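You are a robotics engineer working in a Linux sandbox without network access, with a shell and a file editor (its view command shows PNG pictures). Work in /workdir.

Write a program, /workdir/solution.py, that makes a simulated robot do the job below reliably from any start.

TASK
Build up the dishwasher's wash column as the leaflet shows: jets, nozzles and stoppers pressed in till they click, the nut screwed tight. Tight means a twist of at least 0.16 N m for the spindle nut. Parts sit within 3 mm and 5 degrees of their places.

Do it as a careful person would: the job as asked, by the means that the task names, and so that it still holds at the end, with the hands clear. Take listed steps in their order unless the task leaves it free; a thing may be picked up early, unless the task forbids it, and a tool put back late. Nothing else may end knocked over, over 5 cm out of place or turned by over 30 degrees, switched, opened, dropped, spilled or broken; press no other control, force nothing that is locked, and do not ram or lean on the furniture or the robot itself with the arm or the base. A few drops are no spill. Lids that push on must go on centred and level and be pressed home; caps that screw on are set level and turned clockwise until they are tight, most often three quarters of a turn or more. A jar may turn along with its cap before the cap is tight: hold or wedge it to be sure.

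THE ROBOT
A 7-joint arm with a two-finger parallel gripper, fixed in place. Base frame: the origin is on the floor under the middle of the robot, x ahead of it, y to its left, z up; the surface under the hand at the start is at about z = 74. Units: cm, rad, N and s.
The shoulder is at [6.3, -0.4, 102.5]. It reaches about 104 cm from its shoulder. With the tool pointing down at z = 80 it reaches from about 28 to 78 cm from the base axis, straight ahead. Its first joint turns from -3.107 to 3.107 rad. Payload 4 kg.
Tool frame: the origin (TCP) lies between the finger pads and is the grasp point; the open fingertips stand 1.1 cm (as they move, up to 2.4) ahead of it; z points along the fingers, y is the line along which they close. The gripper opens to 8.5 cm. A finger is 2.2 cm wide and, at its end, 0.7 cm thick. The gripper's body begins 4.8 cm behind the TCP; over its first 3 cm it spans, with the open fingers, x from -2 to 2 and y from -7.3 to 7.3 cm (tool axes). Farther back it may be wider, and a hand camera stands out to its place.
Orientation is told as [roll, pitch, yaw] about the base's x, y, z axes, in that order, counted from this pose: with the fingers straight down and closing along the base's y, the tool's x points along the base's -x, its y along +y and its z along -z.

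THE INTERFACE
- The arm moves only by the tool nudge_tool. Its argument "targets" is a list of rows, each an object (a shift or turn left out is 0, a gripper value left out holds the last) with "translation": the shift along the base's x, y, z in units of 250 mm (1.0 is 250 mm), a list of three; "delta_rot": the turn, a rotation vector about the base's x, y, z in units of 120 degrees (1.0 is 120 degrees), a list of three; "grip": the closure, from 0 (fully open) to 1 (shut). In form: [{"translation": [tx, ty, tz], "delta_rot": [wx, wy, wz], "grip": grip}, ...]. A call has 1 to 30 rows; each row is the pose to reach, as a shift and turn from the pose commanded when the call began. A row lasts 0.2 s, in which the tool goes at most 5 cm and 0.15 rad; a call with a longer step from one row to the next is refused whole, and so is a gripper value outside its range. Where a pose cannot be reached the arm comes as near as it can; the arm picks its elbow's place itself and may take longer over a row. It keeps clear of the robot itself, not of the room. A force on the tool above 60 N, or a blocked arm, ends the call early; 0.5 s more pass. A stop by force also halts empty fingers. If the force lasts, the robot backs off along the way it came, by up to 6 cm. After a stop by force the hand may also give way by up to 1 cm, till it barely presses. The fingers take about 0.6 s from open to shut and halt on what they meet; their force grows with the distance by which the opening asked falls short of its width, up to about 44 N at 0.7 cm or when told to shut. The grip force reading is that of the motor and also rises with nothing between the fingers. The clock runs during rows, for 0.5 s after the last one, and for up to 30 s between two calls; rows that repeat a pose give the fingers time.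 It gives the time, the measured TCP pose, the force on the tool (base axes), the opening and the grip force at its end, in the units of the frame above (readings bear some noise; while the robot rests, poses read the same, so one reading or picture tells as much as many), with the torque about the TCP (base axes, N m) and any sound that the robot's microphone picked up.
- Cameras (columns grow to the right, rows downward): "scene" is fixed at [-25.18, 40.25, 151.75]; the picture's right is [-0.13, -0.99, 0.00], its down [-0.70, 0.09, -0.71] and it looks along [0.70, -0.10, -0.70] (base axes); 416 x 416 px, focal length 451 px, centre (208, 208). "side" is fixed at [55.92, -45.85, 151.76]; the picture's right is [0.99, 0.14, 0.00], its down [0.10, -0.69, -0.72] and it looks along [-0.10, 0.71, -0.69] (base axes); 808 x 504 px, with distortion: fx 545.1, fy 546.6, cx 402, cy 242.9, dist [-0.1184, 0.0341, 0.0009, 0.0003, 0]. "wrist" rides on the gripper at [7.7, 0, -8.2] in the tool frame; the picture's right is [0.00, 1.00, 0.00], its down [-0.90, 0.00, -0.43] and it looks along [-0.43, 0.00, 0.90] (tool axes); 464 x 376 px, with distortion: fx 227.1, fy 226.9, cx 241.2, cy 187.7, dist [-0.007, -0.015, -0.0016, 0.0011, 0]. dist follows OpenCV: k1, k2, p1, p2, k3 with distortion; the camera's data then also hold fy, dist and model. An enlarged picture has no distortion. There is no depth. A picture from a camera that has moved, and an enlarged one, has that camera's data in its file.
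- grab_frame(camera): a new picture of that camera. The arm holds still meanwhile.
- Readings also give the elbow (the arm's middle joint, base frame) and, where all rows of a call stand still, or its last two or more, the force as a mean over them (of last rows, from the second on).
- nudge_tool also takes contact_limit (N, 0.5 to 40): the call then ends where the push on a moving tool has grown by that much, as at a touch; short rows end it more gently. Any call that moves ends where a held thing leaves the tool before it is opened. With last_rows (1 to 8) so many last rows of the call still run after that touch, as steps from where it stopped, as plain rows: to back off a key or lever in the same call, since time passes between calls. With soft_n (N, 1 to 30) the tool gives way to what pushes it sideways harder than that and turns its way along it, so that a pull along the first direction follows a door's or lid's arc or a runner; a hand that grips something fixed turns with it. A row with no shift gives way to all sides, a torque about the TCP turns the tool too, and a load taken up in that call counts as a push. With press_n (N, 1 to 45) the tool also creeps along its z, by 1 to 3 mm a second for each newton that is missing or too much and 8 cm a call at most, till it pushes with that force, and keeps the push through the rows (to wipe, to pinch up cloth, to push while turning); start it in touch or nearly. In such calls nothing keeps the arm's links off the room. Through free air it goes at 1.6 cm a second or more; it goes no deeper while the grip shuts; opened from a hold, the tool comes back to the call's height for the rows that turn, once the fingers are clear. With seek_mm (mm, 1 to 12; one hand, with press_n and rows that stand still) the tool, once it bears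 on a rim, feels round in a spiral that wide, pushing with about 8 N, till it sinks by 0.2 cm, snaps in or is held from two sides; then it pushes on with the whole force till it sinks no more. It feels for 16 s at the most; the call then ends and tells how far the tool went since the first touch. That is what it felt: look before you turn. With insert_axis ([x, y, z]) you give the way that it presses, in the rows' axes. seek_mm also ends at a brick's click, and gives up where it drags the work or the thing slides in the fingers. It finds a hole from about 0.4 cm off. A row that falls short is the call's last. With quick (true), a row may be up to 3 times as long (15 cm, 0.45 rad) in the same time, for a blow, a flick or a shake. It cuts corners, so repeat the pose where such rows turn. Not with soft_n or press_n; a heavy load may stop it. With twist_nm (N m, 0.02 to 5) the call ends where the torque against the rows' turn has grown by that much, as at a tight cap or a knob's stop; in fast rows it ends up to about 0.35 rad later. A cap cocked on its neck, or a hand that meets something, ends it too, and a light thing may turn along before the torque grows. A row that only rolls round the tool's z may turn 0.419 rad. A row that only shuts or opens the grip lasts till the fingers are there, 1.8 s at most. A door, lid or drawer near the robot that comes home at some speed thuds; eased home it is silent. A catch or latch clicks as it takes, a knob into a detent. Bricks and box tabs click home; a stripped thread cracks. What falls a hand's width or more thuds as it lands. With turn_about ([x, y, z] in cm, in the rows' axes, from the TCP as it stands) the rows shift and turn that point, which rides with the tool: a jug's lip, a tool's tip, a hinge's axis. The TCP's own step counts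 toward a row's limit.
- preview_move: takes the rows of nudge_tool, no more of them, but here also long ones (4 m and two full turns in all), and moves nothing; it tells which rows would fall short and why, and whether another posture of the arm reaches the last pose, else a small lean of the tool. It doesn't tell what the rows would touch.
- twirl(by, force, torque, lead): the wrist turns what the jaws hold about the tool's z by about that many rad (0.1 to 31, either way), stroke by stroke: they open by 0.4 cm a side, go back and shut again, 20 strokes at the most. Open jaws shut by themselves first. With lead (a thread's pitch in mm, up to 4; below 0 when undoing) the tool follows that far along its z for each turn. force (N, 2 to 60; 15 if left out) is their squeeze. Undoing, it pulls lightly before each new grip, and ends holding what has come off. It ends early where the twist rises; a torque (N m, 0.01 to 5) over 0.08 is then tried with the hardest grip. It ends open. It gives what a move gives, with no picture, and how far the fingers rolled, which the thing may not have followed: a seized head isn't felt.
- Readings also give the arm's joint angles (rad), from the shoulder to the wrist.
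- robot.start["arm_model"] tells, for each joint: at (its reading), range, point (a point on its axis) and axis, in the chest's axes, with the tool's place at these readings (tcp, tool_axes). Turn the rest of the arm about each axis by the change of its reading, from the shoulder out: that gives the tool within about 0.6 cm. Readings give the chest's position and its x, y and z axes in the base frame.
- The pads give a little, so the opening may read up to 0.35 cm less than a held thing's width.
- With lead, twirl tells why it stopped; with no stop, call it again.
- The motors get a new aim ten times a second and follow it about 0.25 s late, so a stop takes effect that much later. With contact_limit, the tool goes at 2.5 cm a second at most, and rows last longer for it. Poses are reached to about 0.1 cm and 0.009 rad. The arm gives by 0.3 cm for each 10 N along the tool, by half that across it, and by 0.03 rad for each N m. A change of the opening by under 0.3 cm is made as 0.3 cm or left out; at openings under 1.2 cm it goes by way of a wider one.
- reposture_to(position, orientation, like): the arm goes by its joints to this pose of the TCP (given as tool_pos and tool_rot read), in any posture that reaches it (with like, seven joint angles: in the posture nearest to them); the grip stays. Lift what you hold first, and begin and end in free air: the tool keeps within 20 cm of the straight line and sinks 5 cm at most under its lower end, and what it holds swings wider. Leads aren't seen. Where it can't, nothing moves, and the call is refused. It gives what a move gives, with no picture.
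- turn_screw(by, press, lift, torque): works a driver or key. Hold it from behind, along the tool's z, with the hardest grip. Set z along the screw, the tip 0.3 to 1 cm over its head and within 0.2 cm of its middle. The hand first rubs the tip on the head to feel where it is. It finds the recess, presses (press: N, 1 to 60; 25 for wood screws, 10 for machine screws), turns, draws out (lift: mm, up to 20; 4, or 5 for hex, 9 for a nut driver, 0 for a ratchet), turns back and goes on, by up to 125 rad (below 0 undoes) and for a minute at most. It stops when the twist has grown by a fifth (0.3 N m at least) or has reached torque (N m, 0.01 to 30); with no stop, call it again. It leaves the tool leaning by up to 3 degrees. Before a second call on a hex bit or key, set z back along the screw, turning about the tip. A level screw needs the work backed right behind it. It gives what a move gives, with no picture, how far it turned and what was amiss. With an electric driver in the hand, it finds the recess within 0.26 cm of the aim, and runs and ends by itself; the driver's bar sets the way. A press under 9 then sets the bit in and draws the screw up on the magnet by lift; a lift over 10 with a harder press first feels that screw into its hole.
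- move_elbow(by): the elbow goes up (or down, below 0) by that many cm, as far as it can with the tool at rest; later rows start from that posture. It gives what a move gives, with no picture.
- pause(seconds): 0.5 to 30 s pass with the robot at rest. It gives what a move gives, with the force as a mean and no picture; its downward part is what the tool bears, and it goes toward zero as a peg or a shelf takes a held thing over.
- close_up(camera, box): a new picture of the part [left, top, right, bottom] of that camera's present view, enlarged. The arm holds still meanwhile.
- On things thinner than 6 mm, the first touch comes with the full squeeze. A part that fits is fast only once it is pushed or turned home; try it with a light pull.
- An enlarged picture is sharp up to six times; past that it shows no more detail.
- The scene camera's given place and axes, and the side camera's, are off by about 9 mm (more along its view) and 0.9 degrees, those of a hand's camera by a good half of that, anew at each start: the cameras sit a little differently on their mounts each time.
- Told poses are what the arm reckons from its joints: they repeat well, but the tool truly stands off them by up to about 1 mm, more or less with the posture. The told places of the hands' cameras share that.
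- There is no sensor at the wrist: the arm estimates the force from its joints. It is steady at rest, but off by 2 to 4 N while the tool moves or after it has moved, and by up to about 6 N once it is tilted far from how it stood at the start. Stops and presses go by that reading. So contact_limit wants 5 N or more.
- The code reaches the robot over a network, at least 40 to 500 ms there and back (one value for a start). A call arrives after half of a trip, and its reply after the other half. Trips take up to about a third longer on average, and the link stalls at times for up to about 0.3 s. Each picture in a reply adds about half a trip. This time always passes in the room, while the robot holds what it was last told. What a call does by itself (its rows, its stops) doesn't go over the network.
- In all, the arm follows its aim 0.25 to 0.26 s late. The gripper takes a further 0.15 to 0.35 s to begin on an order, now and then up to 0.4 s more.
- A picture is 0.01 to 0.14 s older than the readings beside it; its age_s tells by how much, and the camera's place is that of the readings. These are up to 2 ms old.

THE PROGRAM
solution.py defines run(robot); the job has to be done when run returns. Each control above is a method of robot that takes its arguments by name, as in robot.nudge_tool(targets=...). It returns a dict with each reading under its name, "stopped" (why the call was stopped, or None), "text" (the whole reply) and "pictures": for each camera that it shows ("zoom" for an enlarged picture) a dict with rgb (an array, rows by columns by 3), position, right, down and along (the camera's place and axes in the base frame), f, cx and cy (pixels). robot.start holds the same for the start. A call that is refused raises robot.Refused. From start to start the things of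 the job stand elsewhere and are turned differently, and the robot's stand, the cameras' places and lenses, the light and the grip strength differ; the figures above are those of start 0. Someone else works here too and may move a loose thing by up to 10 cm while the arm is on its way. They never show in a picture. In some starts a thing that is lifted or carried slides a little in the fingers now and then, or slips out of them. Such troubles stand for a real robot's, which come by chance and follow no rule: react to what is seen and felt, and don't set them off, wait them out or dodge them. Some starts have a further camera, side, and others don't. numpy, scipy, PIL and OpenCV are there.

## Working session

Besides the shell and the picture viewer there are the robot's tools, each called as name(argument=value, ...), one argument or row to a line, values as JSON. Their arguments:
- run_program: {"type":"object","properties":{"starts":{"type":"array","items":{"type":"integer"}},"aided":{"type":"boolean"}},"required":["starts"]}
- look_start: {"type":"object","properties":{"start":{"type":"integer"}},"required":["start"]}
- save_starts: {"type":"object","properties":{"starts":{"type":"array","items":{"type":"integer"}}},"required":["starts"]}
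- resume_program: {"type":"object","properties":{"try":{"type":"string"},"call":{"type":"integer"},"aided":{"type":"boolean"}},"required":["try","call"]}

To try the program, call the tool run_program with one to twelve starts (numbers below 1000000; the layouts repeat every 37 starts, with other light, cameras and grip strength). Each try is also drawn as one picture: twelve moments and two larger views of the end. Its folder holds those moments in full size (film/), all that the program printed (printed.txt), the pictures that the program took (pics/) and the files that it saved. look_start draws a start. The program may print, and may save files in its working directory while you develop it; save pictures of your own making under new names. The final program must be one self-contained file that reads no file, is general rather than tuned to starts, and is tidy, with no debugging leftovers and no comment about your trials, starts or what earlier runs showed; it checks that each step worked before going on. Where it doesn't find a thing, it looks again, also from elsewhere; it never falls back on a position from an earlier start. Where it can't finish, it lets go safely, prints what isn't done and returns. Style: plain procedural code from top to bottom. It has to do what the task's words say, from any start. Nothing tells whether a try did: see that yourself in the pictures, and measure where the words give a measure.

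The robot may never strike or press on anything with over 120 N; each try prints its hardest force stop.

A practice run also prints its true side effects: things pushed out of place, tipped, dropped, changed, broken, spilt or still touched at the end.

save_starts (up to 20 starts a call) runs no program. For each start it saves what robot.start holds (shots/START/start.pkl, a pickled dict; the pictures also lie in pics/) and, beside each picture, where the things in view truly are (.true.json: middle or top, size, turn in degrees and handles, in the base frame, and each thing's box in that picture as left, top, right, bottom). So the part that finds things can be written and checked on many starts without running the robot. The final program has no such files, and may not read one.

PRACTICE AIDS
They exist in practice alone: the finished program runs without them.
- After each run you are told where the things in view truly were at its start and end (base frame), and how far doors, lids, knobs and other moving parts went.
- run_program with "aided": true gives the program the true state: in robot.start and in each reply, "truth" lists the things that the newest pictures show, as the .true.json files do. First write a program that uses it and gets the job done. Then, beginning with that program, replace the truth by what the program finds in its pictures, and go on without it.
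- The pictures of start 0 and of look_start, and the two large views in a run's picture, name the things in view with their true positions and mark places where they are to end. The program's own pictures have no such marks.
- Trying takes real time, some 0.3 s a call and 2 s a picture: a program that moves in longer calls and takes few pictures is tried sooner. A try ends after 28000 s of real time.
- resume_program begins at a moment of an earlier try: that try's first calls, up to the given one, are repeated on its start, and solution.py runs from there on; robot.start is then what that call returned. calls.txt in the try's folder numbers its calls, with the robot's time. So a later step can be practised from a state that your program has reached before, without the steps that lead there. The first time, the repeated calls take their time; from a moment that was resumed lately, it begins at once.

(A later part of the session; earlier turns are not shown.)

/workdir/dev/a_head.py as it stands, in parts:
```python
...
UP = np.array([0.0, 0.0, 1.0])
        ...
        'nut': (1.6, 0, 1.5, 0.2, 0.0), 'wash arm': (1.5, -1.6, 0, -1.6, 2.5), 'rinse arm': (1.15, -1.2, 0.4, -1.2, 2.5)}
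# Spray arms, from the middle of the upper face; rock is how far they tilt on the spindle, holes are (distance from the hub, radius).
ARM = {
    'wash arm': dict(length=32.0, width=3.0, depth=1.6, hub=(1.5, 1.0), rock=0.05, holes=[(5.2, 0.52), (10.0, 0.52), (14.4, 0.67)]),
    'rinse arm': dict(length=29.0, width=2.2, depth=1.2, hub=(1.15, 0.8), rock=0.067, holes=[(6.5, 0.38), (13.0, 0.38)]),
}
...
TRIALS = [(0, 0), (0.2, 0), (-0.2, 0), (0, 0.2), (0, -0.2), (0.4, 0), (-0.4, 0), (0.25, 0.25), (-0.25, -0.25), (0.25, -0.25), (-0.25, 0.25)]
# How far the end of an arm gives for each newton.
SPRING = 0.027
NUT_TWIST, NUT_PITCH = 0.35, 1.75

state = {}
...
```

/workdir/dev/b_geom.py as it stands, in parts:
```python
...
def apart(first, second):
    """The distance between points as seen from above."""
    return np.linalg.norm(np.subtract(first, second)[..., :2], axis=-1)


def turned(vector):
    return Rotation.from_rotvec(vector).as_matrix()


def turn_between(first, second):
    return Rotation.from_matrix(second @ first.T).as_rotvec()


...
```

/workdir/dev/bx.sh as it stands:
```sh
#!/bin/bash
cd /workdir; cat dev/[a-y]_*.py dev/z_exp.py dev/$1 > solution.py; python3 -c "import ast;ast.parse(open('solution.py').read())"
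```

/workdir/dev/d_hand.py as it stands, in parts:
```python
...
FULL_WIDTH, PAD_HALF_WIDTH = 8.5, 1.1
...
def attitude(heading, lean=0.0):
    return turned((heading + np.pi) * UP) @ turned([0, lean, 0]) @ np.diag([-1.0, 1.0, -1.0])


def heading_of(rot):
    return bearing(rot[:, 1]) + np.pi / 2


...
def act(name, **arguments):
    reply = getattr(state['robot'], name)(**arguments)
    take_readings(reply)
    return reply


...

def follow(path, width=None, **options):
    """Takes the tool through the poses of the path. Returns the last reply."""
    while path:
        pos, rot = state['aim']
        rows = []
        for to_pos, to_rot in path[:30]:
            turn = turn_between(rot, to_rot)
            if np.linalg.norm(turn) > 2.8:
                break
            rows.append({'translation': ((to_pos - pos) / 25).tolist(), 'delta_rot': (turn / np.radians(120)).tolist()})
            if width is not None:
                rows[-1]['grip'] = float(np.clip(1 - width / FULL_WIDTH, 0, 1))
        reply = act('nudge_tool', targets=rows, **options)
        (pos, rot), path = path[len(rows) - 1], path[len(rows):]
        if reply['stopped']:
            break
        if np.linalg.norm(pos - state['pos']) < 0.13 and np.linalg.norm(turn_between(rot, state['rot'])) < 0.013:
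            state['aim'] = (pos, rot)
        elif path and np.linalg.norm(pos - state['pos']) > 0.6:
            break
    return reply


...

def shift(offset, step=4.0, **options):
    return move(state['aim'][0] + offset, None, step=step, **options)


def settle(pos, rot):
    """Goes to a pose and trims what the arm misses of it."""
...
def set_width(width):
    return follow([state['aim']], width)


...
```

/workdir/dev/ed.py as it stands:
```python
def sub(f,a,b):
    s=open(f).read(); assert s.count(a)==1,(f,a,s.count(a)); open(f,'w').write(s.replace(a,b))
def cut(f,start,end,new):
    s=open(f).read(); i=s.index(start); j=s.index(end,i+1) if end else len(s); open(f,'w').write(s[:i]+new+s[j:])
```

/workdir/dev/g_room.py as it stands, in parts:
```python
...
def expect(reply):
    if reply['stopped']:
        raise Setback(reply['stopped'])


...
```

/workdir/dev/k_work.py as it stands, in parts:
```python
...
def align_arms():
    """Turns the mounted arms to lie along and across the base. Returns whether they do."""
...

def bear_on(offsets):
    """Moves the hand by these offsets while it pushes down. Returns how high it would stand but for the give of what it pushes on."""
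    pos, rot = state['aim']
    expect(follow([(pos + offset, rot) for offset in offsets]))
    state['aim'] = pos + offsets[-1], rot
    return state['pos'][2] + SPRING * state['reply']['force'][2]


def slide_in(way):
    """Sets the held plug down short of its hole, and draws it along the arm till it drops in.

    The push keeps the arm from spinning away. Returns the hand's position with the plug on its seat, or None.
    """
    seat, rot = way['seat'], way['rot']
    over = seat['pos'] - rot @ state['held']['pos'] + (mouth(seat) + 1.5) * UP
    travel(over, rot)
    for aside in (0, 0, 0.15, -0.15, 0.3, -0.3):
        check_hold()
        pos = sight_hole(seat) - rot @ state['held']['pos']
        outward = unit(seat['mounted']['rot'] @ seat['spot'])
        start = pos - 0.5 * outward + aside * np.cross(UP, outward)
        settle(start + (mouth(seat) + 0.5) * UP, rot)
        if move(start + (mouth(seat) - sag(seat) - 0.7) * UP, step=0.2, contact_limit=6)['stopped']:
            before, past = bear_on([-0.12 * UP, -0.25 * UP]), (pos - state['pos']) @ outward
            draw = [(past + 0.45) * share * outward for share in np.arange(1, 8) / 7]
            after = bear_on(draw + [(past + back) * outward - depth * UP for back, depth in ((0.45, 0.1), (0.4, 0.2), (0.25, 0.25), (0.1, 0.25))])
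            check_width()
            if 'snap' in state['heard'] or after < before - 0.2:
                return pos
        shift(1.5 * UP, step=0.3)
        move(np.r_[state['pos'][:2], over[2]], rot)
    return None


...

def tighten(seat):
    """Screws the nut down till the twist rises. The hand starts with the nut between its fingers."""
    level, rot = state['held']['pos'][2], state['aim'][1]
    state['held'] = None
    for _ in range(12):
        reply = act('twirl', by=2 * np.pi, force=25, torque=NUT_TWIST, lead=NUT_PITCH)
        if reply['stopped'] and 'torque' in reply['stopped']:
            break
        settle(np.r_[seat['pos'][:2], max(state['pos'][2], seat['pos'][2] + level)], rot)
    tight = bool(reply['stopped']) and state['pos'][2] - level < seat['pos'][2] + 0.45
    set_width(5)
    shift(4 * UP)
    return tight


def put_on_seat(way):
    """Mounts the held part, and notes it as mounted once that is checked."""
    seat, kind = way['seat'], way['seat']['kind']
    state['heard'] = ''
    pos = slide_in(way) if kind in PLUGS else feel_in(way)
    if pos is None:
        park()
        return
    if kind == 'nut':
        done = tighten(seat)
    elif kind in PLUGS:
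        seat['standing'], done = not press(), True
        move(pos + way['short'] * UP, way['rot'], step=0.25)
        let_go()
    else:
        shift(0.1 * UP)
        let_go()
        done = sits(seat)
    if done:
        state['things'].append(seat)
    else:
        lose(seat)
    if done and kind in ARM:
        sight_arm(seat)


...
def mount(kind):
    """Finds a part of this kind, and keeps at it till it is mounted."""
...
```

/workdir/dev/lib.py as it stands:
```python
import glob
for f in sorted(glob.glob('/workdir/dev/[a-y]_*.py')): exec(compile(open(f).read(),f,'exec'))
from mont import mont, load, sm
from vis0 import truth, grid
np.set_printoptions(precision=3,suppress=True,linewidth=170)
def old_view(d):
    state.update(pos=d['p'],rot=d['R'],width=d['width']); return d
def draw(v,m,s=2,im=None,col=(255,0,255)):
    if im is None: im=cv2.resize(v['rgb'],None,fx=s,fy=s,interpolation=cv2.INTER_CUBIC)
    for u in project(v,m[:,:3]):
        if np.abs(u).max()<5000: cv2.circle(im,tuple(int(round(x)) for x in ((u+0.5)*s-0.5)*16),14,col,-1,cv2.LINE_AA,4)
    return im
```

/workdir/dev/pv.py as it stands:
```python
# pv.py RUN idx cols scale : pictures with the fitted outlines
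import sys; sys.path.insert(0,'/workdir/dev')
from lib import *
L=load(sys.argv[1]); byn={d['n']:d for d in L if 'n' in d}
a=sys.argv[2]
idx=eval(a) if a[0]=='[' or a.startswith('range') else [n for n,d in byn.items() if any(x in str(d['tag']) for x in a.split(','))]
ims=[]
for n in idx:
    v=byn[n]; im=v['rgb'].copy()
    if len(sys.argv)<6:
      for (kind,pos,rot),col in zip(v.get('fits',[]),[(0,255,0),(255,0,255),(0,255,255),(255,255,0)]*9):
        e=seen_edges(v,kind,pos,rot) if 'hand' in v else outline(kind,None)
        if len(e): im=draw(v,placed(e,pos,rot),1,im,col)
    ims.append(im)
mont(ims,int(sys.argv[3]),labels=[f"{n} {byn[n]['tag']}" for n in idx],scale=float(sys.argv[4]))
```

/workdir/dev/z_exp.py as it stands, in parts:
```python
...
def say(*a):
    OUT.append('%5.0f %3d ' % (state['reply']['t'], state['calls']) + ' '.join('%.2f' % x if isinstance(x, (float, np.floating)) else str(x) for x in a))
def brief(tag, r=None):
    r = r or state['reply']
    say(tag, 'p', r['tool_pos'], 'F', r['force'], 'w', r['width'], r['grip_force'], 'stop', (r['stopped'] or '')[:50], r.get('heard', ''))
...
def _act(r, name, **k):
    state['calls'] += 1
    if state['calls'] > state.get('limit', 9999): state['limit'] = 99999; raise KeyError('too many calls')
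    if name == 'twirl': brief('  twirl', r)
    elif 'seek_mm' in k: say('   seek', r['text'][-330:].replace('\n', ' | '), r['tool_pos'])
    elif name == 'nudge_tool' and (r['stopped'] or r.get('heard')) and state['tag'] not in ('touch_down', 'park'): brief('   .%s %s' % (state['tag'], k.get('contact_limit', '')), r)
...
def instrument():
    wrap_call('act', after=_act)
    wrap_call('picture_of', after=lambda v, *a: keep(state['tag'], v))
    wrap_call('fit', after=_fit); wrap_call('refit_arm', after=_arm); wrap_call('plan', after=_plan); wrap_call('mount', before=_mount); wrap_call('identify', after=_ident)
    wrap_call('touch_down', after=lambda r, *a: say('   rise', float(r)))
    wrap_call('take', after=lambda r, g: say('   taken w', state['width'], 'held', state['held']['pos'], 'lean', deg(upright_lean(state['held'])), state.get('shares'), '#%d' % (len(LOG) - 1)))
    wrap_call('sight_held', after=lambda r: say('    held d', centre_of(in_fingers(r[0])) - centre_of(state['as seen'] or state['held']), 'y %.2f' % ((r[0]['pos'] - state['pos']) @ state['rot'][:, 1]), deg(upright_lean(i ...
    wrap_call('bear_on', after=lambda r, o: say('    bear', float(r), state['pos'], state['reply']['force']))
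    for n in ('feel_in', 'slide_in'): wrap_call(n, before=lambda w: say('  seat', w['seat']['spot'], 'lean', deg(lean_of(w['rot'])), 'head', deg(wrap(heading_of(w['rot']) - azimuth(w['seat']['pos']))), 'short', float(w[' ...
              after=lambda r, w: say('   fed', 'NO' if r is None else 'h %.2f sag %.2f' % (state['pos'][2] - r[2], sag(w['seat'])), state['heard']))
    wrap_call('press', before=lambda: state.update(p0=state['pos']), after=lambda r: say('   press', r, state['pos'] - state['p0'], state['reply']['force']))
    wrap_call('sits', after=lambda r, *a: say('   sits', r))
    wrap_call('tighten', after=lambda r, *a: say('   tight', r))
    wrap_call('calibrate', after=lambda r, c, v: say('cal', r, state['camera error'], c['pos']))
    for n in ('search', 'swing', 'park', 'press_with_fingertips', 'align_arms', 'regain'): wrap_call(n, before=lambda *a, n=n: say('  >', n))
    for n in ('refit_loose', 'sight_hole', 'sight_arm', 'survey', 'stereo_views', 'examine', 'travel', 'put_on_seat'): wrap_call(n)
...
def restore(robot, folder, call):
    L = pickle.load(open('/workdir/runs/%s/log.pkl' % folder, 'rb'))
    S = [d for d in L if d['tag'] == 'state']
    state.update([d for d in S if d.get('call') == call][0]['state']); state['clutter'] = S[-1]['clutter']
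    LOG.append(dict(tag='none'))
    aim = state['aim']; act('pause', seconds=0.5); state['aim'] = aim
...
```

```bash
cd /workdir/dev; python3 - <<'EOF'
from ed import *
sub('a_head.py',"# How far the end of an arm gives for each newton.\nSPRING = 0.027\n","")
sub('a_head.py',"rock=0.05, holes","rock=0.05, give=0.00006, holes")
sub('a_head.py',"rock=0.067, holes","rock=0.067, give=0.00016, holes")
sub('a_head.py',"# Spray arms, from the middle of the upper face; rock is how far they tilt on the spindle, holes are (distance from the hub, radius).",
"# Spray arms, from the middle of the upper face. rock is how far they tilt freely on the spindle, give how much further\n# for each N cm, and holes are (distance from the hub, radius).")
cut('k_work.py','def bear_on','def slide_in','''def bear_on(seat, offsets):
    """Moves the hand by these offsets while it pushes on an arm. Returns how high it would stand if the arm did not give."""
    pos, rot = state['aim']
    expect(follow([(pos + offset, rot) for offset in offsets]))
    state['aim'] = pos + offsets[-1], rot
    return state['pos'][2] + ARM[seat['mounted']['kind']]['give'] * seat['spot'][0] ** 2 * state['reply']['force'][2]


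''')
sub('k_work.py',"bear_on([-0.12 * UP","bear_on(seat, [-0.12 * UP")
sub('k_work.py',"bear_on(draw +","bear_on(seat, draw +")
sub('k_work.py',"after < before - 0.2:","after < before - 0.15:")
sub('z_exp.py',"lambda r, o: say('    bear'","lambda r, s, o: say('    bear'")
cut('k_work.py','def tighten','def put_on_seat','''def tighten(seat):
    """Screws the nut down till the twist rises. The hand starts with the nut between its fingers."""
    level = state['held']['pos'][2]
    state['held'] = state['as seen'] = None
    for _ in range(12):
        reply = act('twirl', by=2 * np.pi, force=25, torque=NUT_TWIST, lead=NUT_PITCH)
        if reply['stopped'] and 'torque' in reply['stopped']:
            break
        settle(np.r_[seat['pos'][:2], max(state['pos'][2], seat['pos'][2] + level)], attitude(heading_of(state['rot'])))
    tight = bool(reply['stopped']) and state['pos'][2] - level < seat['pos'][2] + 0.45
    set_width(5)
    shift(4 * UP)
    return tight


''')
cut('d_hand.py','def follow(','def shift(','''def steps_between(start, end, step, twist):
    """Poses on the straight way from one pose to another, at most step cm and twist rad apart."""
    way, turn = end[0] - start[0], turn_between(start[1], end[1])
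    count = int(max(np.linalg.norm(way) / step, np.linalg.norm(turn) / twist)) + 1
    return [(start[0] + share * way, turned(share * turn) @ start[1]) for share in np.arange(1, count + 1) / count]


def follow(path, width=None, **options):
    """Takes the tool through the poses of the path. Returns the last reply."""
    while path:
        pos, rot = state['aim']
        path, rows = steps_between(state['aim'], path[0], 4.9, 0.147) + path[1:], []
        for to_pos, to_rot in path[:30]:
            turn = turn_between(rot, to_rot)
            if np.linalg.norm(turn) > 2.8:
                break
            rows.append({'translation': ((to_pos - pos) / 25).tolist(), 'delta_rot': (turn / np.radians(120)).tolist()})
            if width is not None:
                rows[-1]['grip'] = float(np.clip(1 - width / FULL_WIDTH, 0, 1))
        reply = act('nudge_tool', targets=rows, **options)
        (pos, rot), path = path[len(rows) - 1], path[len(rows):]
        miss, twist = np.linalg.norm(pos - state['pos']), np.linalg.norm(turn_between(rot, state['rot']))
        if reply['stopped'] or miss > 0.6 or twist > 0.2:
            break
        if miss < 0.13 and twist < 0.013:
            state['aim'] = (pos, rot)
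    return reply


def move(pos, rot=None, width=None, step=4.0, **options):
    """Goes straight to a pose, in rows of up to step cm."""
    return follow(steps_between(state['aim'], (pos, state['aim'][1] if rot is None else rot), step, 0.125), width, **options)


''')
sub('z_exp.py',"if name == 'twirl': brief('  twirl', r)","if name == 'twirl': brief('  twirl', r); say('     ', r['joint angles'], r['ft_torque'], r['text'][-260:].replace('\\n', ' | '))")
EOF
cat > p17.py <<'EOF'
def experiment(robot):
    restore(state['robot'], '024_start0', 885)
    mount('nut')
    say('aligned', align_arms())
EOF
./bx.sh p17.py; cat g_room.py | sed -n 60,157p
```

```text
def height_map(grid, things):
    """The height of the table, of these things and of what else stands on it, over a grid."""
    heights = np.full(grid['size'], state['table'], np.float32)
    for corners in sorted((corners for thing in things for corners in solids_of(thing)), key=lambda corners: corners[:, 2].max()):
        cv2.fillConvexPoly(heights, cv2.convexHull(np.int32(cells_of(grid, corners) * 16)), corners[:, 2].max(), shift=4)
    room = state['room']
    onto = np.c_[np.eye(2) * grid['cell'] / room['cell'], cells_of(room, grid['corner'])]
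    return np.maximum(heights, cv2.warpAffine(state['clutter'], onto, grid['size'], flags=cv2.INTER_NEAREST | cv2.WARP_INVERSE_MAP))


def others(*left_out):
    return [thing for thing in state['things'] if not any(thing is other for other in left_out)]


def room_map(things, margin):
    return cv2.dilate(height_map(state['room'], things), disc(state['room'], margin))


def headroom(grid, heights, points):
    """How far a set of points may sink before it touches the height map."""
    return (points[..., 2] - value_at(grid, heights, points)).min(-1)


def underside(width, lean):
    """Points on the faces of the hand that look down at this lean: those of the fingers, and those of the rest."""
    key = ('underside', round(width, 1), lean > 0)
    if key not in state:
        faces = []
        for index, box in enumerate(hand_boxes(key[1])):
            x, y, z = (np.linspace(low, high, int((high - low) / (0.25 if index < 4 else 1.0)) + 2) for low, high in box.T)
            faces.append(np.vstack([lattice(x, y, z[-1]), lattice(x[0 if lean > 0 else -1], y, z)]))
        state[key] = np.vstack(faces[:4]), np.vstack(faces[4:])
    return state[key]


def swings(start, end):
    """Ways round the robot's base from one pose to another, with the hand leaning early, evenly, late or not in between."""
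    first, last = (np.array([apart(pos, SHOULDER), azimuth(pos), pos[2], wrap(heading_of(rot) - azimuth(pos)), lean_of(rot)])
                   for pos, rot in (start, end))
    roll = state['reply']['joint angles'][6]
    first[3] = roll + wrap(first[3] - roll)
    turned_first, turned_last = np.r_[first[:4], last[4]], np.r_[last[:4], first[4]]
    upright = [np.r_[min(key[0], 62), key[1:4], 0] for key in (first, last)]
    for keys in ([first, last], [first, turned_last, last], [first, turned_first, last], [first, *upright, last]):
        path = [start]
        for a, b in zip(keys, keys[1:]):
            run = b - a
            count = int(max(np.linalg.norm(run[:3] * [1, max(a[0], b[0]), 1]) / 3, np.hypot(run[1] + run[3], run[4]) / 0.13)) + 1
            for key in a + np.outer(np.arange(1, count + 1) / count, run):
                path.append((polar(*key[:3]), attitude(key[1] + key[3], key[4])))
        yield path


def arched(path, heights, width):
    """The path, raised so that the hand and what it holds pass over the height map."""
    load = np.vstack(solids_of(state['held'])) if state['held'] else np.zeros((0, 3))
    z = np.array([pos[2] + max(0, 1.5 - headroom(state['room'], heights, np.vstack([*underside(width, lean_of(rot)), load]) @ rot.T + pos))
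                  for pos, rot in path])
    for _ in range(len(z) ** 2):
        z[1:-1] = np.maximum(z[1:-1], (z[:-2] + z[2:]) / 2)
    return [(np.r_[pos[:2], height], rot) for (pos, rot), height in zip(path, z)]


def way_to(pos, rot, width):
    """The easiest path to a pose over all that stands in the way, and its strain."""
    heights = np.maximum(room_map(state['things'], 2.0), state['table'] + 4)
    best = (None, np.inf)
    for path in swings(state['aim'], (pos, rot)):
        path = arched(path, heights, width)
        worst = max(strain(*pose) for pose in path)
        if worst < best[1]:
            best = (path, worst)
        if worst < max(0.8, strain(pos, rot), strain(*state['aim'])) + 0.1:
            break
    return best


def expect(reply):
    if reply['stopped']:
        raise Setback(reply['stopped'])


def travel(pos, rot, width=None):
    """Goes to a pose: straight up as far as is needed, over all that stands in the way, and straight down."""
    path, _ = way_to(pos, rot, max(state['width'], width or 0))
    if path[0][0][2] > state['aim'][0][2] + 0.3:
        expect(move(path[0][0]))
    steps = []
    for (a, _), (b, to_rot) in zip(path, path[1:]):
        count = int(np.linalg.norm(b - a) / 4.5) + 1
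        steps += [(a + (b - a) * (index + 1) / count, to_rot) for index in range(count)]
    expect(follow(steps, width))
    if np.linalg.norm(path[-1][0] - state['pos']) > 1.0 or np.linalg.norm(turn_between(rot, state['rot'])) > 0.1:
        raise Setback('the arm fell short')
    if abs(state['reply']['joint angles'][2]) > 0.45:
        act('move_elbow', by=10)
    if np.linalg.norm(pos - state['pos']) > 0.2:
        expect(move(pos, rot))
```

resume_program(
  try="024_start0",
  call=885,
)

```text
start 0: the program ran to its end; ended at 1692 s after 140 calls; force stops 0; side effects: none; picture: runs/025_start0/film.png
truly, at the start (base frame, cm): wash column middle [47.8, 27.4, 81.1], turned -149.0 degrees; filter cup middle [43.0, 50.9, 76.1], turned -135.0 degrees; filter cup middle [68.7, 26.2, 76.1], turned 156.0 degrees; drain bung middle [72.8, 19.1, 76.2], turned -45.0 degrees; slip ring middle [25.4, 33.2, 74.8], turned -45.0 degrees; slip ring middle [55.4, 9.6, 74.8], turned 82.0 degrees; spacer bush middle [31.7, 37.2, 75.2], turned 13.0 degrees; wash arm middle [24.4, 51.3, 76.5], turned 45.0 degrees; rinse arm middle [78.0, 14.7, 76.2], turned -142.0 degrees; wash jet middle [12.6, 46.7, 74.8], turned 125.0 degrees; wash jet middle [19.1, 35.5, 75.2], turned 27.0 degrees; wash jet middle [27.6, 44.6, 75.7], turned -45.0 degrees; wash jet middle [18.4, 52.6, 74.8], turned -125.0 degrees; arm stopper middle [36.3, 49.1, 75.4], turned 53.0 degrees; arm stopper middle [38.2, 55.2, 75.6], turned -45.0 degrees; rinse nozzle middle [63.4, 0.0, 75.1], turned 143.0 degrees
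truly, at the end (base frame, cm): wash column middle [47.8, 27.4, 81.1], turned -149.0 degrees; filter cup middle [53.8, 29.7, 76.5], turned -172.0 degrees; filter cup middle [43.1, 23.3, 76.5], turned 93.0 degrees; drain bung middle [45.3, 31.3, 76.6], turned -32.0 degrees; slip ring middle [47.8, 27.5, 86.4], turned -131.0 degrees; slip ring middle [47.8, 27.4, 79.4], turned 61.0 degrees; spacer bush middle [47.8, 27.4, 83.2], turned -77.0 degrees; wash arm middle [47.8, 27.4, 81.1], turned 32.0 degrees; rinse arm middle [47.8, 27.5, 85.0], turned 121.0 degrees; wash jet middle [52.3, 30.1, 81.7], turned -72.0 degrees; wash jet middle [43.4, 24.7, 81.7], turned 57.0 degrees; wash jet middle [56.3, 32.6, 81.7], turned -60.0 degrees; wash jet middle [39.3, 22.2, 81.7], turned 159.0 degrees; arm stopper middle [35.5, 19.8, 81.7], turned -49.0 degrees; arm stopper middle [60.2, 35.0, 81.7], turned -13.0 degrees; rinse nozzle middle [41.2, 38.6, 85.6], turned 149.0 degrees
```

```bash
cd /workdir/dev; cat ../runs/025_start0/out.txt | grep -v "held d\|refit_loose\|rise\|identify" | cut -c1-400
```

```text
 1306 886 MOUNT nut
 1306 886   plan nut seat [59.41 15.03 75.18] tilt 2 lean 0 0 head -31 w 3.20 4.60 cost 0.53 0.00 short 0 SWING -30
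 1306 886   > swing
 1308 888     arm rinse arm share 0.76 d [-0.04 -0.01 -0.  ] dyaw -0.01 off 0.10 #2
 1326 899     arm rinse arm share 0.73 d [-0.06 -0.01 -0.  ] dyaw 0.66 off -29.23 #3
 1326 899   plan nut seat [59.41 15.03 75.18] tilt 2 lean 0 0 head -31 w 3.20 4.60 cost 0.53 0.00 short 0 
 1340 909    taken w 3.12 held [-0.03  0.    2.62] lean 1 [0.9, 0.82, 0.83] #5
 1340 909   seat [0.  0.  9.8] lean 1 head -2 short 0.00
 1348 915    .feel_in 7 p [47.85, 27.53, 90.88] F [1.5, 0.1, 0.1] w 3.08 44.30 stop stopped in row 7: the force on the tool changed by 
 1354 920    .feel_in 7 p [47.96, 27.6, 90.87] F [0.6, -0.2, 1.0] w 3.08 43.80 stop stopped in row 6: the force on the tool changed by 
 1358 924    .feel_in 7 p [47.68, 27.4, 90.86] F [1.4, -0.1, -0.7] w 3.08 43.80 stop stopped in row 6: the force on the tool changed by 
 1363 929    .feel_in 7 p [47.91, 27.28, 90.89] F [0.5, -0.6, 2.5] w 3.08 44.00 stop stopped in row 7: the force on the tool changed by 
 1367 933    .feel_in 7 p [47.68, 27.65, 90.89] F [1.6, 0.2, 1.3] w 3.08 43.70 stop stopped in row 6: the force on the tool changed by 
 1371 937    .feel_in 7 p [48.19, 27.66, 90.9] F [0.3, 0.3, 0.2] w 3.08 44.20 stop stopped in row 7: the force on the tool changed by 
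 1375 941    .feel_in 7 p [47.41, 27.28, 90.9] F [1.7, -0.2, 0.3] w 3.08 43.10 stop stopped in row 6: the force on the tool changed by 
 1379 945    .feel_in 7 p [48.18, 27.42, 90.9] F [1.1, -0.7, 2.1] w 3.08 44.10 stop stopped in row 6: the force on the tool changed by 
 1384 949    .feel_in 7 p [47.51, 27.56, 90.89] F [-0.3, 0.3, 0.5] w 3.08 44.00 stop stopped in row 6: the force on the tool changed by 
 1388 953    .feel_in 7 p [47.9, 27.84, 90.9] F [-0.1, 0.3, -0.2] w 3.08 44.00 stop stopped in row 6: the force on the tool changed by 
 1393 958    .feel_in 7 p [47.76, 27.07, 90.9] F [1.4, -1.2, 1.7] w 3.08 43.40 stop stopped in row 6: the force on the tool changed by 
 1394 959    fed NO 
 1394 959   > park
 1410 969   plan nut seat [52.37  6.88 75.16] tilt 1 lean 0 0 head 82 w 3.20 4.60 cost 0.54 0.00 short 0 
 1428 980    taken w 3.20 held [-0.04  0.    2.64] lean 1 [0.64, 0.64, 0.64] #20
 1428 980   seat [0.  0.  9.8] lean 1 head -2 short 0.00
 1437 986    .feel_in 7 p [47.76, 27.42, 90.6] F [1.0, -0.6, 2.5] w 3.20 44.00 stop stopped in row 8: the force on the tool changed by 
 1437 986    fed h 1.19 sag 0.00 
 1460 987   twirl p [47.84, 27.5, 90.48] F [1.8, 0.3, -0.5] w 4.76 0.10 stop  
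 1460 987       [1.011, 0.641, 0.7, 1.569, -0.447, 1.08, -2.787] [-0.23, 0.21, 0.03] 0.03] | width: 4.76 | grip_force: 0.1 | joint angles: [1.011, 0.641, 0.7, 1.569, -0.447, 1.08, -2.787] | elbow: [20.11, 21.22, 136.01] | chest position: [0.01, 0.01, 102.48] | chest axes: [[1.0, 0.0, 0.0], [0.0, 1.0, 0.0], [0.0, 0.0, 1.0]] | fingers rolled: 6.283 | strokes: 3
 1494 989   twirl p [47.82, 27.49, 90.29] F [2.2, -0.4, 0.6] w 4.76 0.20 stop  
 1494 989       [0.997, 0.649, 0.691, 1.555, -0.449, 1.098, -2.793] [-0.05, 0.22, 0.02] .02] | width: 4.76 | grip_force: 0.2 | joint angles: [0.997, 0.649, 0.691, 1.555, -0.449, 1.098, -2.793] | elbow: [20.6, 21.3, 135.69] | chest position: [0.01, 0.01, 102.48] | chest axes: [[1.0, 0.0, 0.0], [0.0, 1.0, 0.0], [0.0, 0.0, 1.0]] | fingers rolled: 6.283 | strokes: 3
 1528 991   twirl p [47.81, 27.49, 90.14] F [1.9, -2.0, -0.1] w 4.76 0.00 stop  
 1528 991       [1.011, 0.654, 0.705, 1.557, -0.45, 1.096, -2.793] [0.31, 0.12, 0.02] .02] | width: 4.76 | grip_force: 0.0 | joint angles: [1.011, 0.654, 0.705, 1.557, -0.45, 1.096, -2.793] | elbow: [20.4, 21.59, 135.61] | chest position: [0.01, 0.01, 102.48] | chest axes: [[1.0, 0.0, 0.0], [0.0, 1.0, 0.0], [0.0, 0.0, 1.0]] | fingers rolled: 6.283 | strokes: 3
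 1563 993   twirl p [47.81, 27.45, 90.06] F [1.4, 0.9, 0.2] w 4.76 0.10 stop  
 1563 993       [1.005, 0.653, 0.698, 1.564, -0.454, 1.089, -2.793] [-0.24, 0.07, 0.09] .09] | width: 4.76 | grip_force: 0.1 | joint angles: [1.005, 0.653, 0.698, 1.564, -0.454, 1.089, -2.793] | elbow: [20.4, 21.49, 135.7] | chest position: [0.01, 0.01, 102.48] | chest axes: [[1.0, 0.0, 0.0], [0.0, 1.0, 0.0], [0.0, 0.0, 1.0]] | fingers rolled: 6.283 | strokes: 3
 1597 995   twirl p [47.76, 27.44, 89.82] F [0.5, -0.7, 0.8] w 4.76 0.00 stop  
 1597 995       [1.007, 0.661, 0.705, 1.559, -0.459, 1.096, -2.794] [0.03, 0.0, 0.05] 5] | width: 4.76 | grip_force: 0.0 | joint angles: [1.007, 0.661, 0.705, 1.559, -0.459, 1.096, -2.794] | elbow: [20.61, 21.79, 135.42] | chest position: [0.01, 0.01, 102.48] | chest axes: [[1.0, 0.0, 0.0], [0.0, 1.0, 0.0], [0.0, 0.0, 1.0]] | fingers rolled: 6.283 | strokes: 3
 1635 1000   twirl p [47.79, 27.43, 89.72] F [0.7, 0.5, -0.4] w 4.76 0.00 stop  
 1635 1000       [0.995, 0.656, 0.693, 1.566, -0.466, 1.087, -2.787] [-0.15, 0.01, 0.16] .16] | width: 4.76 | grip_force: 0.0 | joint angles: [0.995, 0.656, 0.693, 1.566, -0.466, 1.087, -2.787] | elbow: [20.8, 21.4, 135.62] | chest position: [0.01, 0.01, 102.48] | chest axes: [[1.0, 0.0, 0.0], [0.0, 1.0, 0.0], [0.0, 0.0, 1.0]] | fingers rolled: 6.283 | strokes: 3
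 1659 1002   twirl p [47.77, 27.45, 89.74] F [1.0, 0.4, -1.1] w 4.76 0.10 stop the twist at the wrist rose to the torque asked fo 
 1659 1002       [0.546, 0.588, -0.052, 1.548, 0.035, 1.002, -0.346] [-0.02, -0.05, 0.09] 0.052, 1.548, 0.035, 1.002, -0.346] | elbow: [26.18, 11.69, 137.51] | chest position: [0.01, 0.01, 102.48] | chest axes: [[1.0, 0.0, 0.0], [0.0, 1.0, 0.0], [0.0, 0.0, 1.0]] | fingers rolled: 0.017 | strokes: 2 | stopped: the twist at the wrist rose to the torque asked for
 1662 1004    tight True
 1662 1004   > align_arms
 1664 1006     arm wash arm share 0.65 d [-0.01 -0.01 -0.  ] dyaw -0.30 off 0.14 #22
 1666 1008     arm rinse arm share 0.67 d [-0.05 -0.   -0.  ] dyaw 0.03 off -29.20 #23
 1666 1008   > swing
 1668 1010     arm rinse arm share 0.69 d [-0.06 -0.   -0.  ] dyaw -0.00 off -29.20 #24
 1685 1019     arm rinse arm share 0.71 d [ 0.04  0.02 -0.  ] dyaw -0.47 off -0.47 #25
 1688 1021     arm wash arm share 0.75 d [-0. -0. -0.] dyaw 0.23 off 0.37 #26
 1690 1023     arm rinse arm share 0.72 d [ 0.05  0.03 -0.  ] dyaw -0.01 off -0.48 #27
 1690 1023 aligned True
 1690 1023 DONE
```

View /workdir/runs/025_start0/film.png

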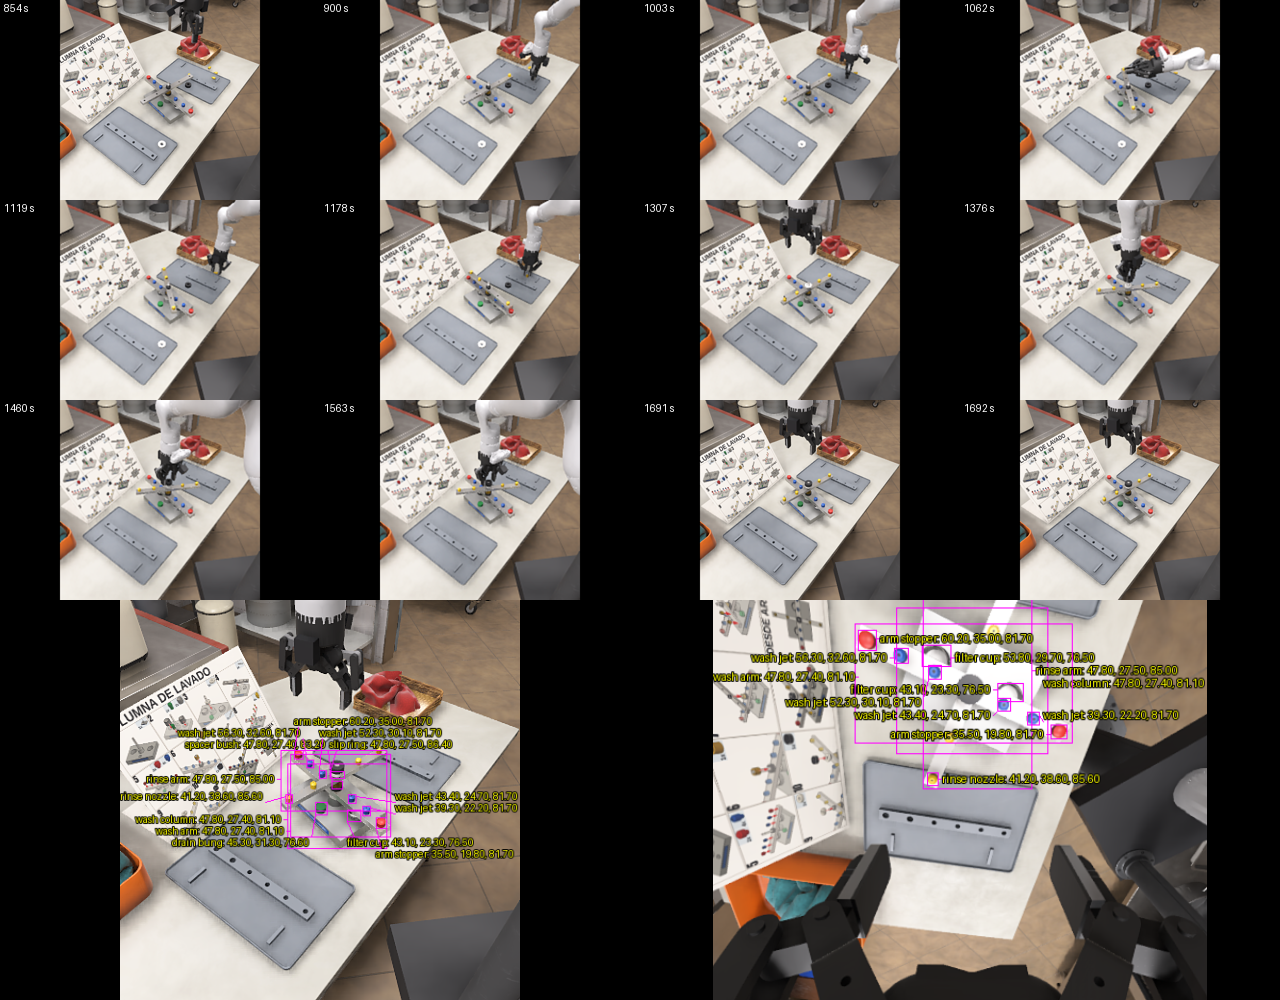

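```bash
cd /workdir/dev; sed -n 60,221p i_survey.py; grep -n "stopper" ../runs/016_start3/out.txt | head -24 | cut -c1-200
```

```text
def calibrate(column, views):
    """Finds the error of the hand camera's mount and the column's exact pose. Returns whether that worked."""
    pad_views, column_views = [], [view for view in views if in_picture(view, project(view, column['pos']))]
    for turn in (-2.2, -0.75, 0.75, 2.2):
        put_camera(column['pos'] + 30 * UP + 4.7 * flat(azimuth(column['pos']) + turn), azimuth(column['pos']) + turn, 0.0)
        column_views.append(picture_of(column['pos'], 30))
        if abs(turn) > 1:
            pad_views += [(picture_of(state['pos'] + state['rot'] @ [0.5, side * 4.55, 1.0], 6), side) for side in (-1, 1)]
    found, share = solve_camera(pad_views, column_views, np.r_[column['pos'][:2], feel_block(column)], bearing(column['rot'][:, 0]))
    if share > 0.5:
        state['camera error'], state['table'] = found[:6], found[8] - BLOCK[2]
        column.update(pos=found[6:9], rot=turned(found[9] * UP))
    return share > 0.5


def map_clutter(points):
    """Notes the height of the large things on the table that are no part of the job."""
    room, table = state['room'], state['table']
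    state['clutter'] = np.full(room['size'], table, np.float32)
    known = value_at(room, room_map(state['things'], 1.2), points)
    points = points[(points[:, 2] > table + 1.8) & (known < np.maximum(points[:, 2] - 5, table + 0.1))]
    _, voxels, counts = np.unique(np.floor(points / 1.2), axis=0, return_inverse=True, return_counts=True)
    points = points[counts[voxels.ravel()] >= 8]
    x, y = np.clip(cells_of(room, points) + 0.5, 0, room['size'][0] - 1).astype(int).T
    heights = state['clutter'].copy()
    np.maximum.at(heights, (y, x), np.where(points[:, 2] > table + 22, table + 34, points[:, 2] + 0.5))
    heights = cv2.morphologyEx(heights, cv2.MORPH_CLOSE, disc(room, 2.0))
    _, labels, sizes, _ = cv2.connectedComponentsWithStats(np.uint8(heights > table + 1))
    heights[sizes[labels, cv2.CC_STAT_AREA] * room['cell'] ** 2 < 30] = table
    state['clutter'] = heights


def find_tray(views, kind):
    """The tray of this kind, or None. The rests for its arm lie on the side away from the column."""
    centre, trials = state['column']['pos'], [(None, None, 0.0)]
    edges = np.vstack([outline(kind, None), rectangle(*TRAY_SIZE, 0)])
    for _, place, yaw in spot(views, window(centre, 64, 0.4), edges, state['table'] + 1.2, np.radians(np.arange(0, 360, 2)), 0.3, 8)[:4]:
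        if not any(thing['kind'] in TRAY and apart(thing['pos'], place) < 20 for thing in state['things']):
            yaw += 0 if (place - centre) @ flat(yaw + np.pi / 2) * TRAY[kind]['rests'] > 0 else np.pi
            trials.append(fit(views, kind, np.r_[place[:2], state['table'] + TRAY_FLOOR], turned(yaw * UP), [0.5, 0.5, 0.01, 1e-4, 1e-4, 0.03], (7, 5, 3, 2)))
    pos, rot, share = max(trials, key=lambda trial: trial[2])
    return dict(kind=kind, pos=pos, rot=rot) if share > 0.4 else None


def candidates(views, kind, fallen=False):
    """Places and yaws at which the survey's pictures may show a thing of this kind, best first."""
    table, centre = state['table'], state['column']['pos']
    if kind in ARM:
        edges = outline(kind, None)
        finds = spot(views, window(centre, 64, 0.3), edges[edges[:, 2] == 0], table + 1.0 + ARM[kind]['depth'], np.radians(np.arange(0, 180, 2)), 0.3, 3)
        return [(place, yaw) for _, place, yaw in finds]
    grid, radius, top = window(centre, 64, 0.2), max(r for r, _ in PROFILE[kind]), max(z for _, z in PROFILE[kind])
    if kind in COLOURED:
        level = table + (3.0 if kind == 'bung' and not fallen else 1.1)
        colour = fused(views, grid, level, lambda view: colour_mask(view['smooth'], kind))[..., 0]
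        score = cv2.GaussianBlur(colour, (0, 0), 2) - 1.5 * cv2.blur(colour, (41, 41))
        return [(place, 0.0) for place, _ in peaks(score, grid, level, 0.12, 0.8)]
    if fallen:
        finds = spot(views, grid, rectangle(top, 2 * radius, 0, 0.1), table + 0.3 + radius, np.radians(np.arange(0, 180, 10)))
        return [(place, yaw) for _, place, yaw in finds]
    finds = spot(views, grid, np.vstack([circle(0, 0, 0, r, int(40 * r)) for r, z in PROFILE[kind] if z == top]), table + 0.3 + top)
    return [(place - top / 2 * UP, 0.0) for _, place, _ in finds]


def explained(kind, place):
    """Whether a known thing stands at the place and could have been taken for one of this kind."""
    if value_at(state['room'], state['clutter'], place) > state['table'] + 5:
        return True
    for thing in state['things']:
        local = (place - thing['pos']) @ thing['rot']
        if thing['kind'] in (*TRAY, 'spindle'):
            alike = False
        elif thing['kind'] in ARM:
            alike = kind not in COLOURED and abs(local[0]) < 16 and abs(local[1]) < 1.3 and (kind not in ARM or not thing.get('mounted'))
        elif thing['kind'] == 'column':
            alike = kind not in COLOURED and min(apart(local, well) for well in [(0, 0, 0), (*BUNG_WELL, 0), *[(*xy, 0) for xy in CUP_WELLS]]) < 1.5
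        else:
            alike = (kind not in ARM and apart(place, centre_of(thing)) < 0.4 + max(r for r, _ in PROFILE[thing['kind']])
                     and (kind not in COLOURED or kind == thing['kind'] or (kind, thing['kind']) == ('nozzle', 'bush')))
        if alike:
            return True
    return False


def look_at(point, span, across=None):
    """A close picture of a point, as nearly from above as the arm and the room allow, or well across the view given."""
    heights, sights = room_map(state['things'], 2.0), room_map(state['things'], 0.0)
    now, now_rot = state['aim']
    options = []
    for distance in (max(21, 1.5 * span), max(29, 1.5 * span + 8)):
        for heading in azimuth(point) + np.arange(-6, 7) * 0.4:
            for lean, slant in ((0, 0), (0, -0.55), (0.3, 0), (0.55, 0.05), (0.55, 0.55), (0.85, 0.35), (0.85, 0.85)):
                rot, sight = attitude(heading, lean), attitude(heading, slant)[:, 2]
                pos = point - distance * sight - rot @ CAMERA
                if strain(pos, rot) > 0.8 or headroom(state['room'], heights, np.vstack(underside(FULL_WIDTH, lean)) @ rot.T + pos) < 2:
                    continue
                angle = slant if across is None else np.arccos(np.clip(sight @ unit(point - across['pos']), -1, 1)) - 0.6
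                hidden = headroom(state['room'], sights, point - np.outer(np.arange(4, distance, 0.4), sight)) < 0
                turn = abs(wrap(heading - azimuth(pos)) - wrap(heading_of(now_rot) - azimuth(now))) + abs(lean - lean_of(now_rot))
                options.append((4 * abs(angle) + abs(slant) + 2 * hidden + strain(pos, rot) + 0.2 * turn + 0.05 * distance, pos, rot))
    if not options:
        return None
    travel(*min(options, key=lambda option: option[0])[1:], None if state['held'] else FULL_WIDTH)
    return picture_of(point, span)


def gap_under(part):
    """How far a part seems to float over the table, tray, column or arm under it."""
    grid = window(part['pos'], 5, 0.05)
    under = cv2.erode(height_map(grid, [thing for thing in state['things'] if thing['kind'] not in PROFILE]), disc(grid, 0.2))
    gaps = [headroom(grid, under, placed(circle(0, 0, z, r), part['pos'], part['rot'])[:, :3]) for r, z in PROFILE[part['kind']] if r > 0]
    return min([gap for gap in gaps if gap > -0.35], default=np.inf)


def rested(part):
    """The part, set down on what lies under it. Pictures tell its height less well than that does."""
    gap = gap_under(part)
    return dict(part, pos=part['pos'] - (gap if gap < 0.45 else 0) * UP)


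def right_shade(part, view):
    """Whether a part is as light or dark as it should be; that tells the rings, the bush and the nut apart."""
    if part['kind'] not in TWO_SIDED:
        return True
    radius, height = np.mean(PROFILE[part['kind']], 0)
    core = placed(circle(0, 0, height, radius), part['pos'], part['rot'])[:, :3]
    colour = np.median(sample(view['smooth'], project(view, core)[None])[0], 0)
    light, brass = colour[0] / np.percentile(view['smooth'][..., 0], 60), colour_mask(colour, 'bush') > 0.3
    return {'bush': brass, 'ring': light > 0.95 and not brass, 'nut': light < 1.05 and not brass}[part['kind']]


def examine(kind, place, yaw, views):
    """The thing of this kind at the place, seen closely, or None if there is none."""
    pos, rot = place, turned(yaw * UP)
    close = [look_at(place, 20 if kind in ARM else 9)]
    close += [look_at(place, 20 if kind in ARM else 9, close[0])] if close[0] else []
    close = [view for view in close if view]
    if not close:
        return None
    if kind in ARM:
        trials = [fit(close + views, kind, pos, rot @ turned([0, pitch, 0]), [0.5, 0.5, 0.5, 0.02, 0.05, 0.05], (9, 7, 5, 3, 2)) for pitch in (-0.08, 0, 0.08)]
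        pos, rot, share = max(trials, key=lambda trial: trial[2])
        return dict(kind=kind, pos=pos, rot=rot) if share > 0.3 else None
    part, share = identify(close, kind, place, 1.8)
    if part and kind in TWO_SIDED and part['rot'][2, 2] < 0:
        part.update(pos=part['pos'] + 2 * middle_of(kind) * part['rot'][:, 2], rot=part['rot'] * [1, -1, -1])
    if not part or share < (0.5 if gap_under(part) < 0.45 else 0.7) or explained(kind, centre_of(part)) or not right_shade(part, close[0]):
        return None
    return rested(part)


def missing(kind):
    return COUNT[kind] - sum(thing['kind'] == kind for thing in state['things'])


def find_in(views, kind, fallen=False, tries=3):
    """Adds what is missing of a kind to the known things, as far as the survey's pictures lead to it."""
    for place, yaw in candidates(views, kind, fallen) if missing(kind) else []:
        if missing(kind) and tries and not explained(kind, place):
            thing = examine(kind, place, yaw, views)
            state['things'] += [thing] if thing else []
            tries -= not thing
8:  154 104   identify stopper [23.85 55.83 75.09] share 0.90 [23.78 55.9  74.65] [-0.    0.01  1.  ] #48
9:  161 108   identify stopper [45.25 55.43 75.09] share 0.96 [45.28 55.2  75.73] [0.01 0.   1.  ] #50
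70:  421 272 MOUNT stopper
71:  421 272   plan stopper seat [45.28 55.2  75.63] tilt 0 lean 0 -0 head 65 w 2.00 3.40 cost 0.63 0.00 short 0 
72:  431 275     fit refit_loose stopper share 0.97 d [ 0.06 -0.08  0.  ] turn [-0. -0.  0.] #100
87:  477 311 MOUNT stopper
88:  477 311   plan stopper seat [23.78 55.9  74.9 ] tilt 0 lean 0 -0 head -57 w 2.00 3.40 cost 0.64 0.00 short 0 
89:  482 314     fit refit_loose stopper share 0.72 d [ 0.19 -0.06 -0.  ] turn [-0.  0. -4.] #109
127:  612 418   identify stopper [59.96  7.17 75.39] share 0.91 [60.02  7.27 75.04] [-0. -0.  1.] #134
128:  612 418   plan stopper seat [60.02  7.27 75.3 ] tilt 0 lean 0 0 head -38 w 2.00 3.40 cost 0.64 0.00 short 0 
129:  616 420     fit refit_loose stopper share 0.81 d [ 0.16 -0.1  -0.  ] turn [0. 0. 4.] #135
167:  746 525   identify stopper [60.07  7.14 75.42] share 0.93 [60.13  7.26 75.1 ] [-0.01  0.    1.  ] #160
168:  746 525   plan stopper seat [60.13  7.26 75.42] tilt 0 lean 0 0 head 82 w 2.00 3.40 cost 0.61 0.00 short 0 
169:  757 529     fit refit_loose stopper share 0.57 d [ 0.12  0.24 -0.  ] turn [-0. -0.  2.] #161
207:  887 634   identify stopper [60.03  7.2  75.5 ] share 0.93 [60.1   7.36 75.07] [-0. -0.  1.] #186
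208:  887 634   plan stopper seat [60.1   7.36 75.42] tilt 0 lean 0 0 head -38 w 2.00 3.40 cost 0.61 0.00 short 0 
209:  892 636     fit refit_loose stopper share 0.58 d [ 0.2  -0.15 -0.  ] turn [-0.  0.  3.] #187
247: 1017 738   identify stopper [60.09  7.28 75.43] share 0.91 [60.02  7.31 75.11] [ 0. -0.  1.] #212
248: 1017 738   plan stopper seat [60.02  7.31 75.42] tilt 0 lean 0 0 head -8 w 2.00 3.40 cost 0.61 0.00 short 0 
249: 1023 741     fit refit_loose stopper share 0.72 d [ 0.28 -0.02 -0.  ] turn [-0.  0. -5.] #213
287: 1146 843   identify stopper [59.64  7.27 75.55] share 0.91 [59.71  7.43 75.1 ] [-0.  0.  1.] #238
288: 1146 843   plan stopper seat [59.71  7.43 75.42] tilt 0 lean 0 -0 head 52 w 2.00 3.40 cost 0.61 0.00 short 0 
289: 1154 846     fit refit_loose stopper share 0.57 d [ 0.2   0.19 -0.  ] turn [-0.  0.  2.] #239
327: 1275 946   identify stopper [59.6   7.22 75.43] share 0.89 [59.66  7.31 75.11] [-0. -0.  1.] #264
```

```bash
cd /workdir/dev; python3 pv.py 016_start3 "[47,48,49,50,109,110,134,135]" 4 0.7; cat f_look.py; grep -o '"name": "arm stopper"[^}]*' ../shots/3/pics/*scene*.true.json
```

```text
# ---------------------------------------------------------------- telling how a part lies

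def colour_mask(rgb, kind):
    """How much each pixel has of a part's colour, from 0 to 1."""
    r, g, b = np.moveaxis(rgb.astype(np.float32), -1, 0)
    share = {'jet': lambda: (b - np.maximum(r, 0.75 * g + 0.25 * r)) / (b + 20) - 0.22,
             'stopper': lambda: (r - g - 1.5 * np.abs(g - b)) / (r + 20) - 0.27,
             'bung': lambda: (g - np.maximum(r, 1.15 * b)) / (g + 20) - 0.14,
             'nozzle': lambda: (np.minimum(r, 1.15 * g) - b - np.maximum(r - 1.5 * g, 0)) / (r + 20) - 0.36}['nozzle' if kind == 'bush' else kind]()
    return np.clip(share * 8 + 0.5, 0, 1)


def middle_of(kind):
    return (PROFILE[kind][0][1] + max(z for _, z in PROFILE[kind])) / 2


def centre_of(thing):
    return thing['pos'] + (middle_of(thing['kind']) * thing['rot'][:, 2] if thing['kind'] in PROFILE else 0)


def silhouette_shift(view, kind, pos, rot, reach, stride=4):
    """The shift in the picture that lays a coloured part's silhouette best on its colour, and how well (0 to 1)."""
    if ('colour', kind) not in view:
        mask = cv2.resize(colour_mask(view['smooth'], kind), None, fx=1 / stride, fy=1 / stride, interpolation=cv2.INTER_AREA)
        view['colour', kind] = cv2.copyMakeBorder(mask, *[200] * 4, cv2.BORDER_CONSTANT)
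    rims = [(project(view, circle(0, 0, z, r, 16)[:, :3] @ rot.T + pos) + 0.5) / stride - 0.5 for r, z in PROFILE[kind]]
    low, high = np.floor(np.min(rims, (0, 1))).astype(int) - 6, np.ceil(np.max(rims, (0, 1))).astype(int) + 7
    shape = np.zeros((high - low)[::-1], np.uint8)
    for pair in zip(rims, rims[1:]):
        cv2.fillConvexPoly(shape, cv2.convexHull(np.int32((np.vstack(pair) - low) * 16)), 1, shift=4)
    border, count = cv2.dilate(shape, np.ones((11, 11), np.uint8)) - shape, min(int(reach / stride), 80)
    patch = view['colour', kind][max(low[1] + 200 - count, 0):high[1] + 200 + count, max(low[0] + 200 - count, 0):high[0] + 200 + count]
    if patch.shape != (shape.shape[0] + 2 * count, shape.shape[1] + 2 * count):
        return np.zeros(2), 0.0
    inner, outer = (cv2.matchTemplate(patch, part.astype(np.float32), cv2.TM_CCORR) for part in (shape, border))
    overlap = inner / (shape.sum() + np.maximum(outer, 0))
    y, x = np.unravel_index(overlap.argmax(), overlap.shape)
    return stride * np.array([x - count, y - count]), overlap.max()


def match(view, kind, pos, rot, reach):
    """The shift in the picture, of up to reach cm, at which a thing is best seen, and how well."""
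    reach = reach * view['f'] / np.linalg.norm(pos - view['pos'])
    if kind in COLOURED:
        return silhouette_shift(view, kind, pos, rot, reach)
    edges = seen_edges(view, kind, pos, rot)
    return best_shift(view, placed(edges, pos, rot), reach) if len(edges) > 8 else (np.zeros(2), 0.0)


def identify(views, kind, centre, reach):
    """Tries the ways that a turned part may rest near the centre. Returns the thing and its outline's share."""
    ways = [UP] + ([] if kind in TWO_SIDED else [-UP]) + [flat(a) for a in np.arange(0, np.pi * (1 if kind in TWO_SIDED else 2), np.pi / 12)]
    slanted = [unit(flat(a) + side * UP) for a in np.arange(0, 2 * np.pi, np.pi / 9) for side in (-2.5, -1, -0.4, 0.4, 1, 2.5)]
    best = (None, 0.0)
    for axes in (ways, slanted):
        trials = []
        for axis in axes:
            pos, rot = centre - middle_of(kind) * axis, frame_along(axis)
            shifts, scores = zip(*[match(view, kind, pos, rot, reach) for view in views])
            trials.append((np.mean(scores), shifts, pos, rot))
        for _, shifts, pos, rot in sorted(trials, key=lambda trial: -trial[0])[:3]:
            pos, rot, share = fit(views, kind, pos, rot, [reach] * 3 + [0.2] * 3, (7, 5, 3, 2, 2), shifts=shifts, slack=0.03)
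            share -= 0.1 * (1 - rot[2, 2]) * (kind == 'cup')
            if share > best[1]:
                best = (dict(kind=kind, pos=pos, rot=rot), share)
        if best[1] > 0.75:
            break
    return best
"name": "arm stopper", "centre": [23.8, 55.9, 75.0], "size": [2.0, 2.0, 2.1], "yaw": -124.0, "tilt": 180, "foot_top_z": [74.0, 76.1], "box": [121, 85, 129, 93]
"name": "arm stopper", "centre": [45.2, 55.2, 75.6], "size": [2.0, 2.0, 2.1], "yaw": -45.0, "tilt": 0, "foot_top_z": [74.6, 76.7], "box": [194, 98, 201, 106]
```

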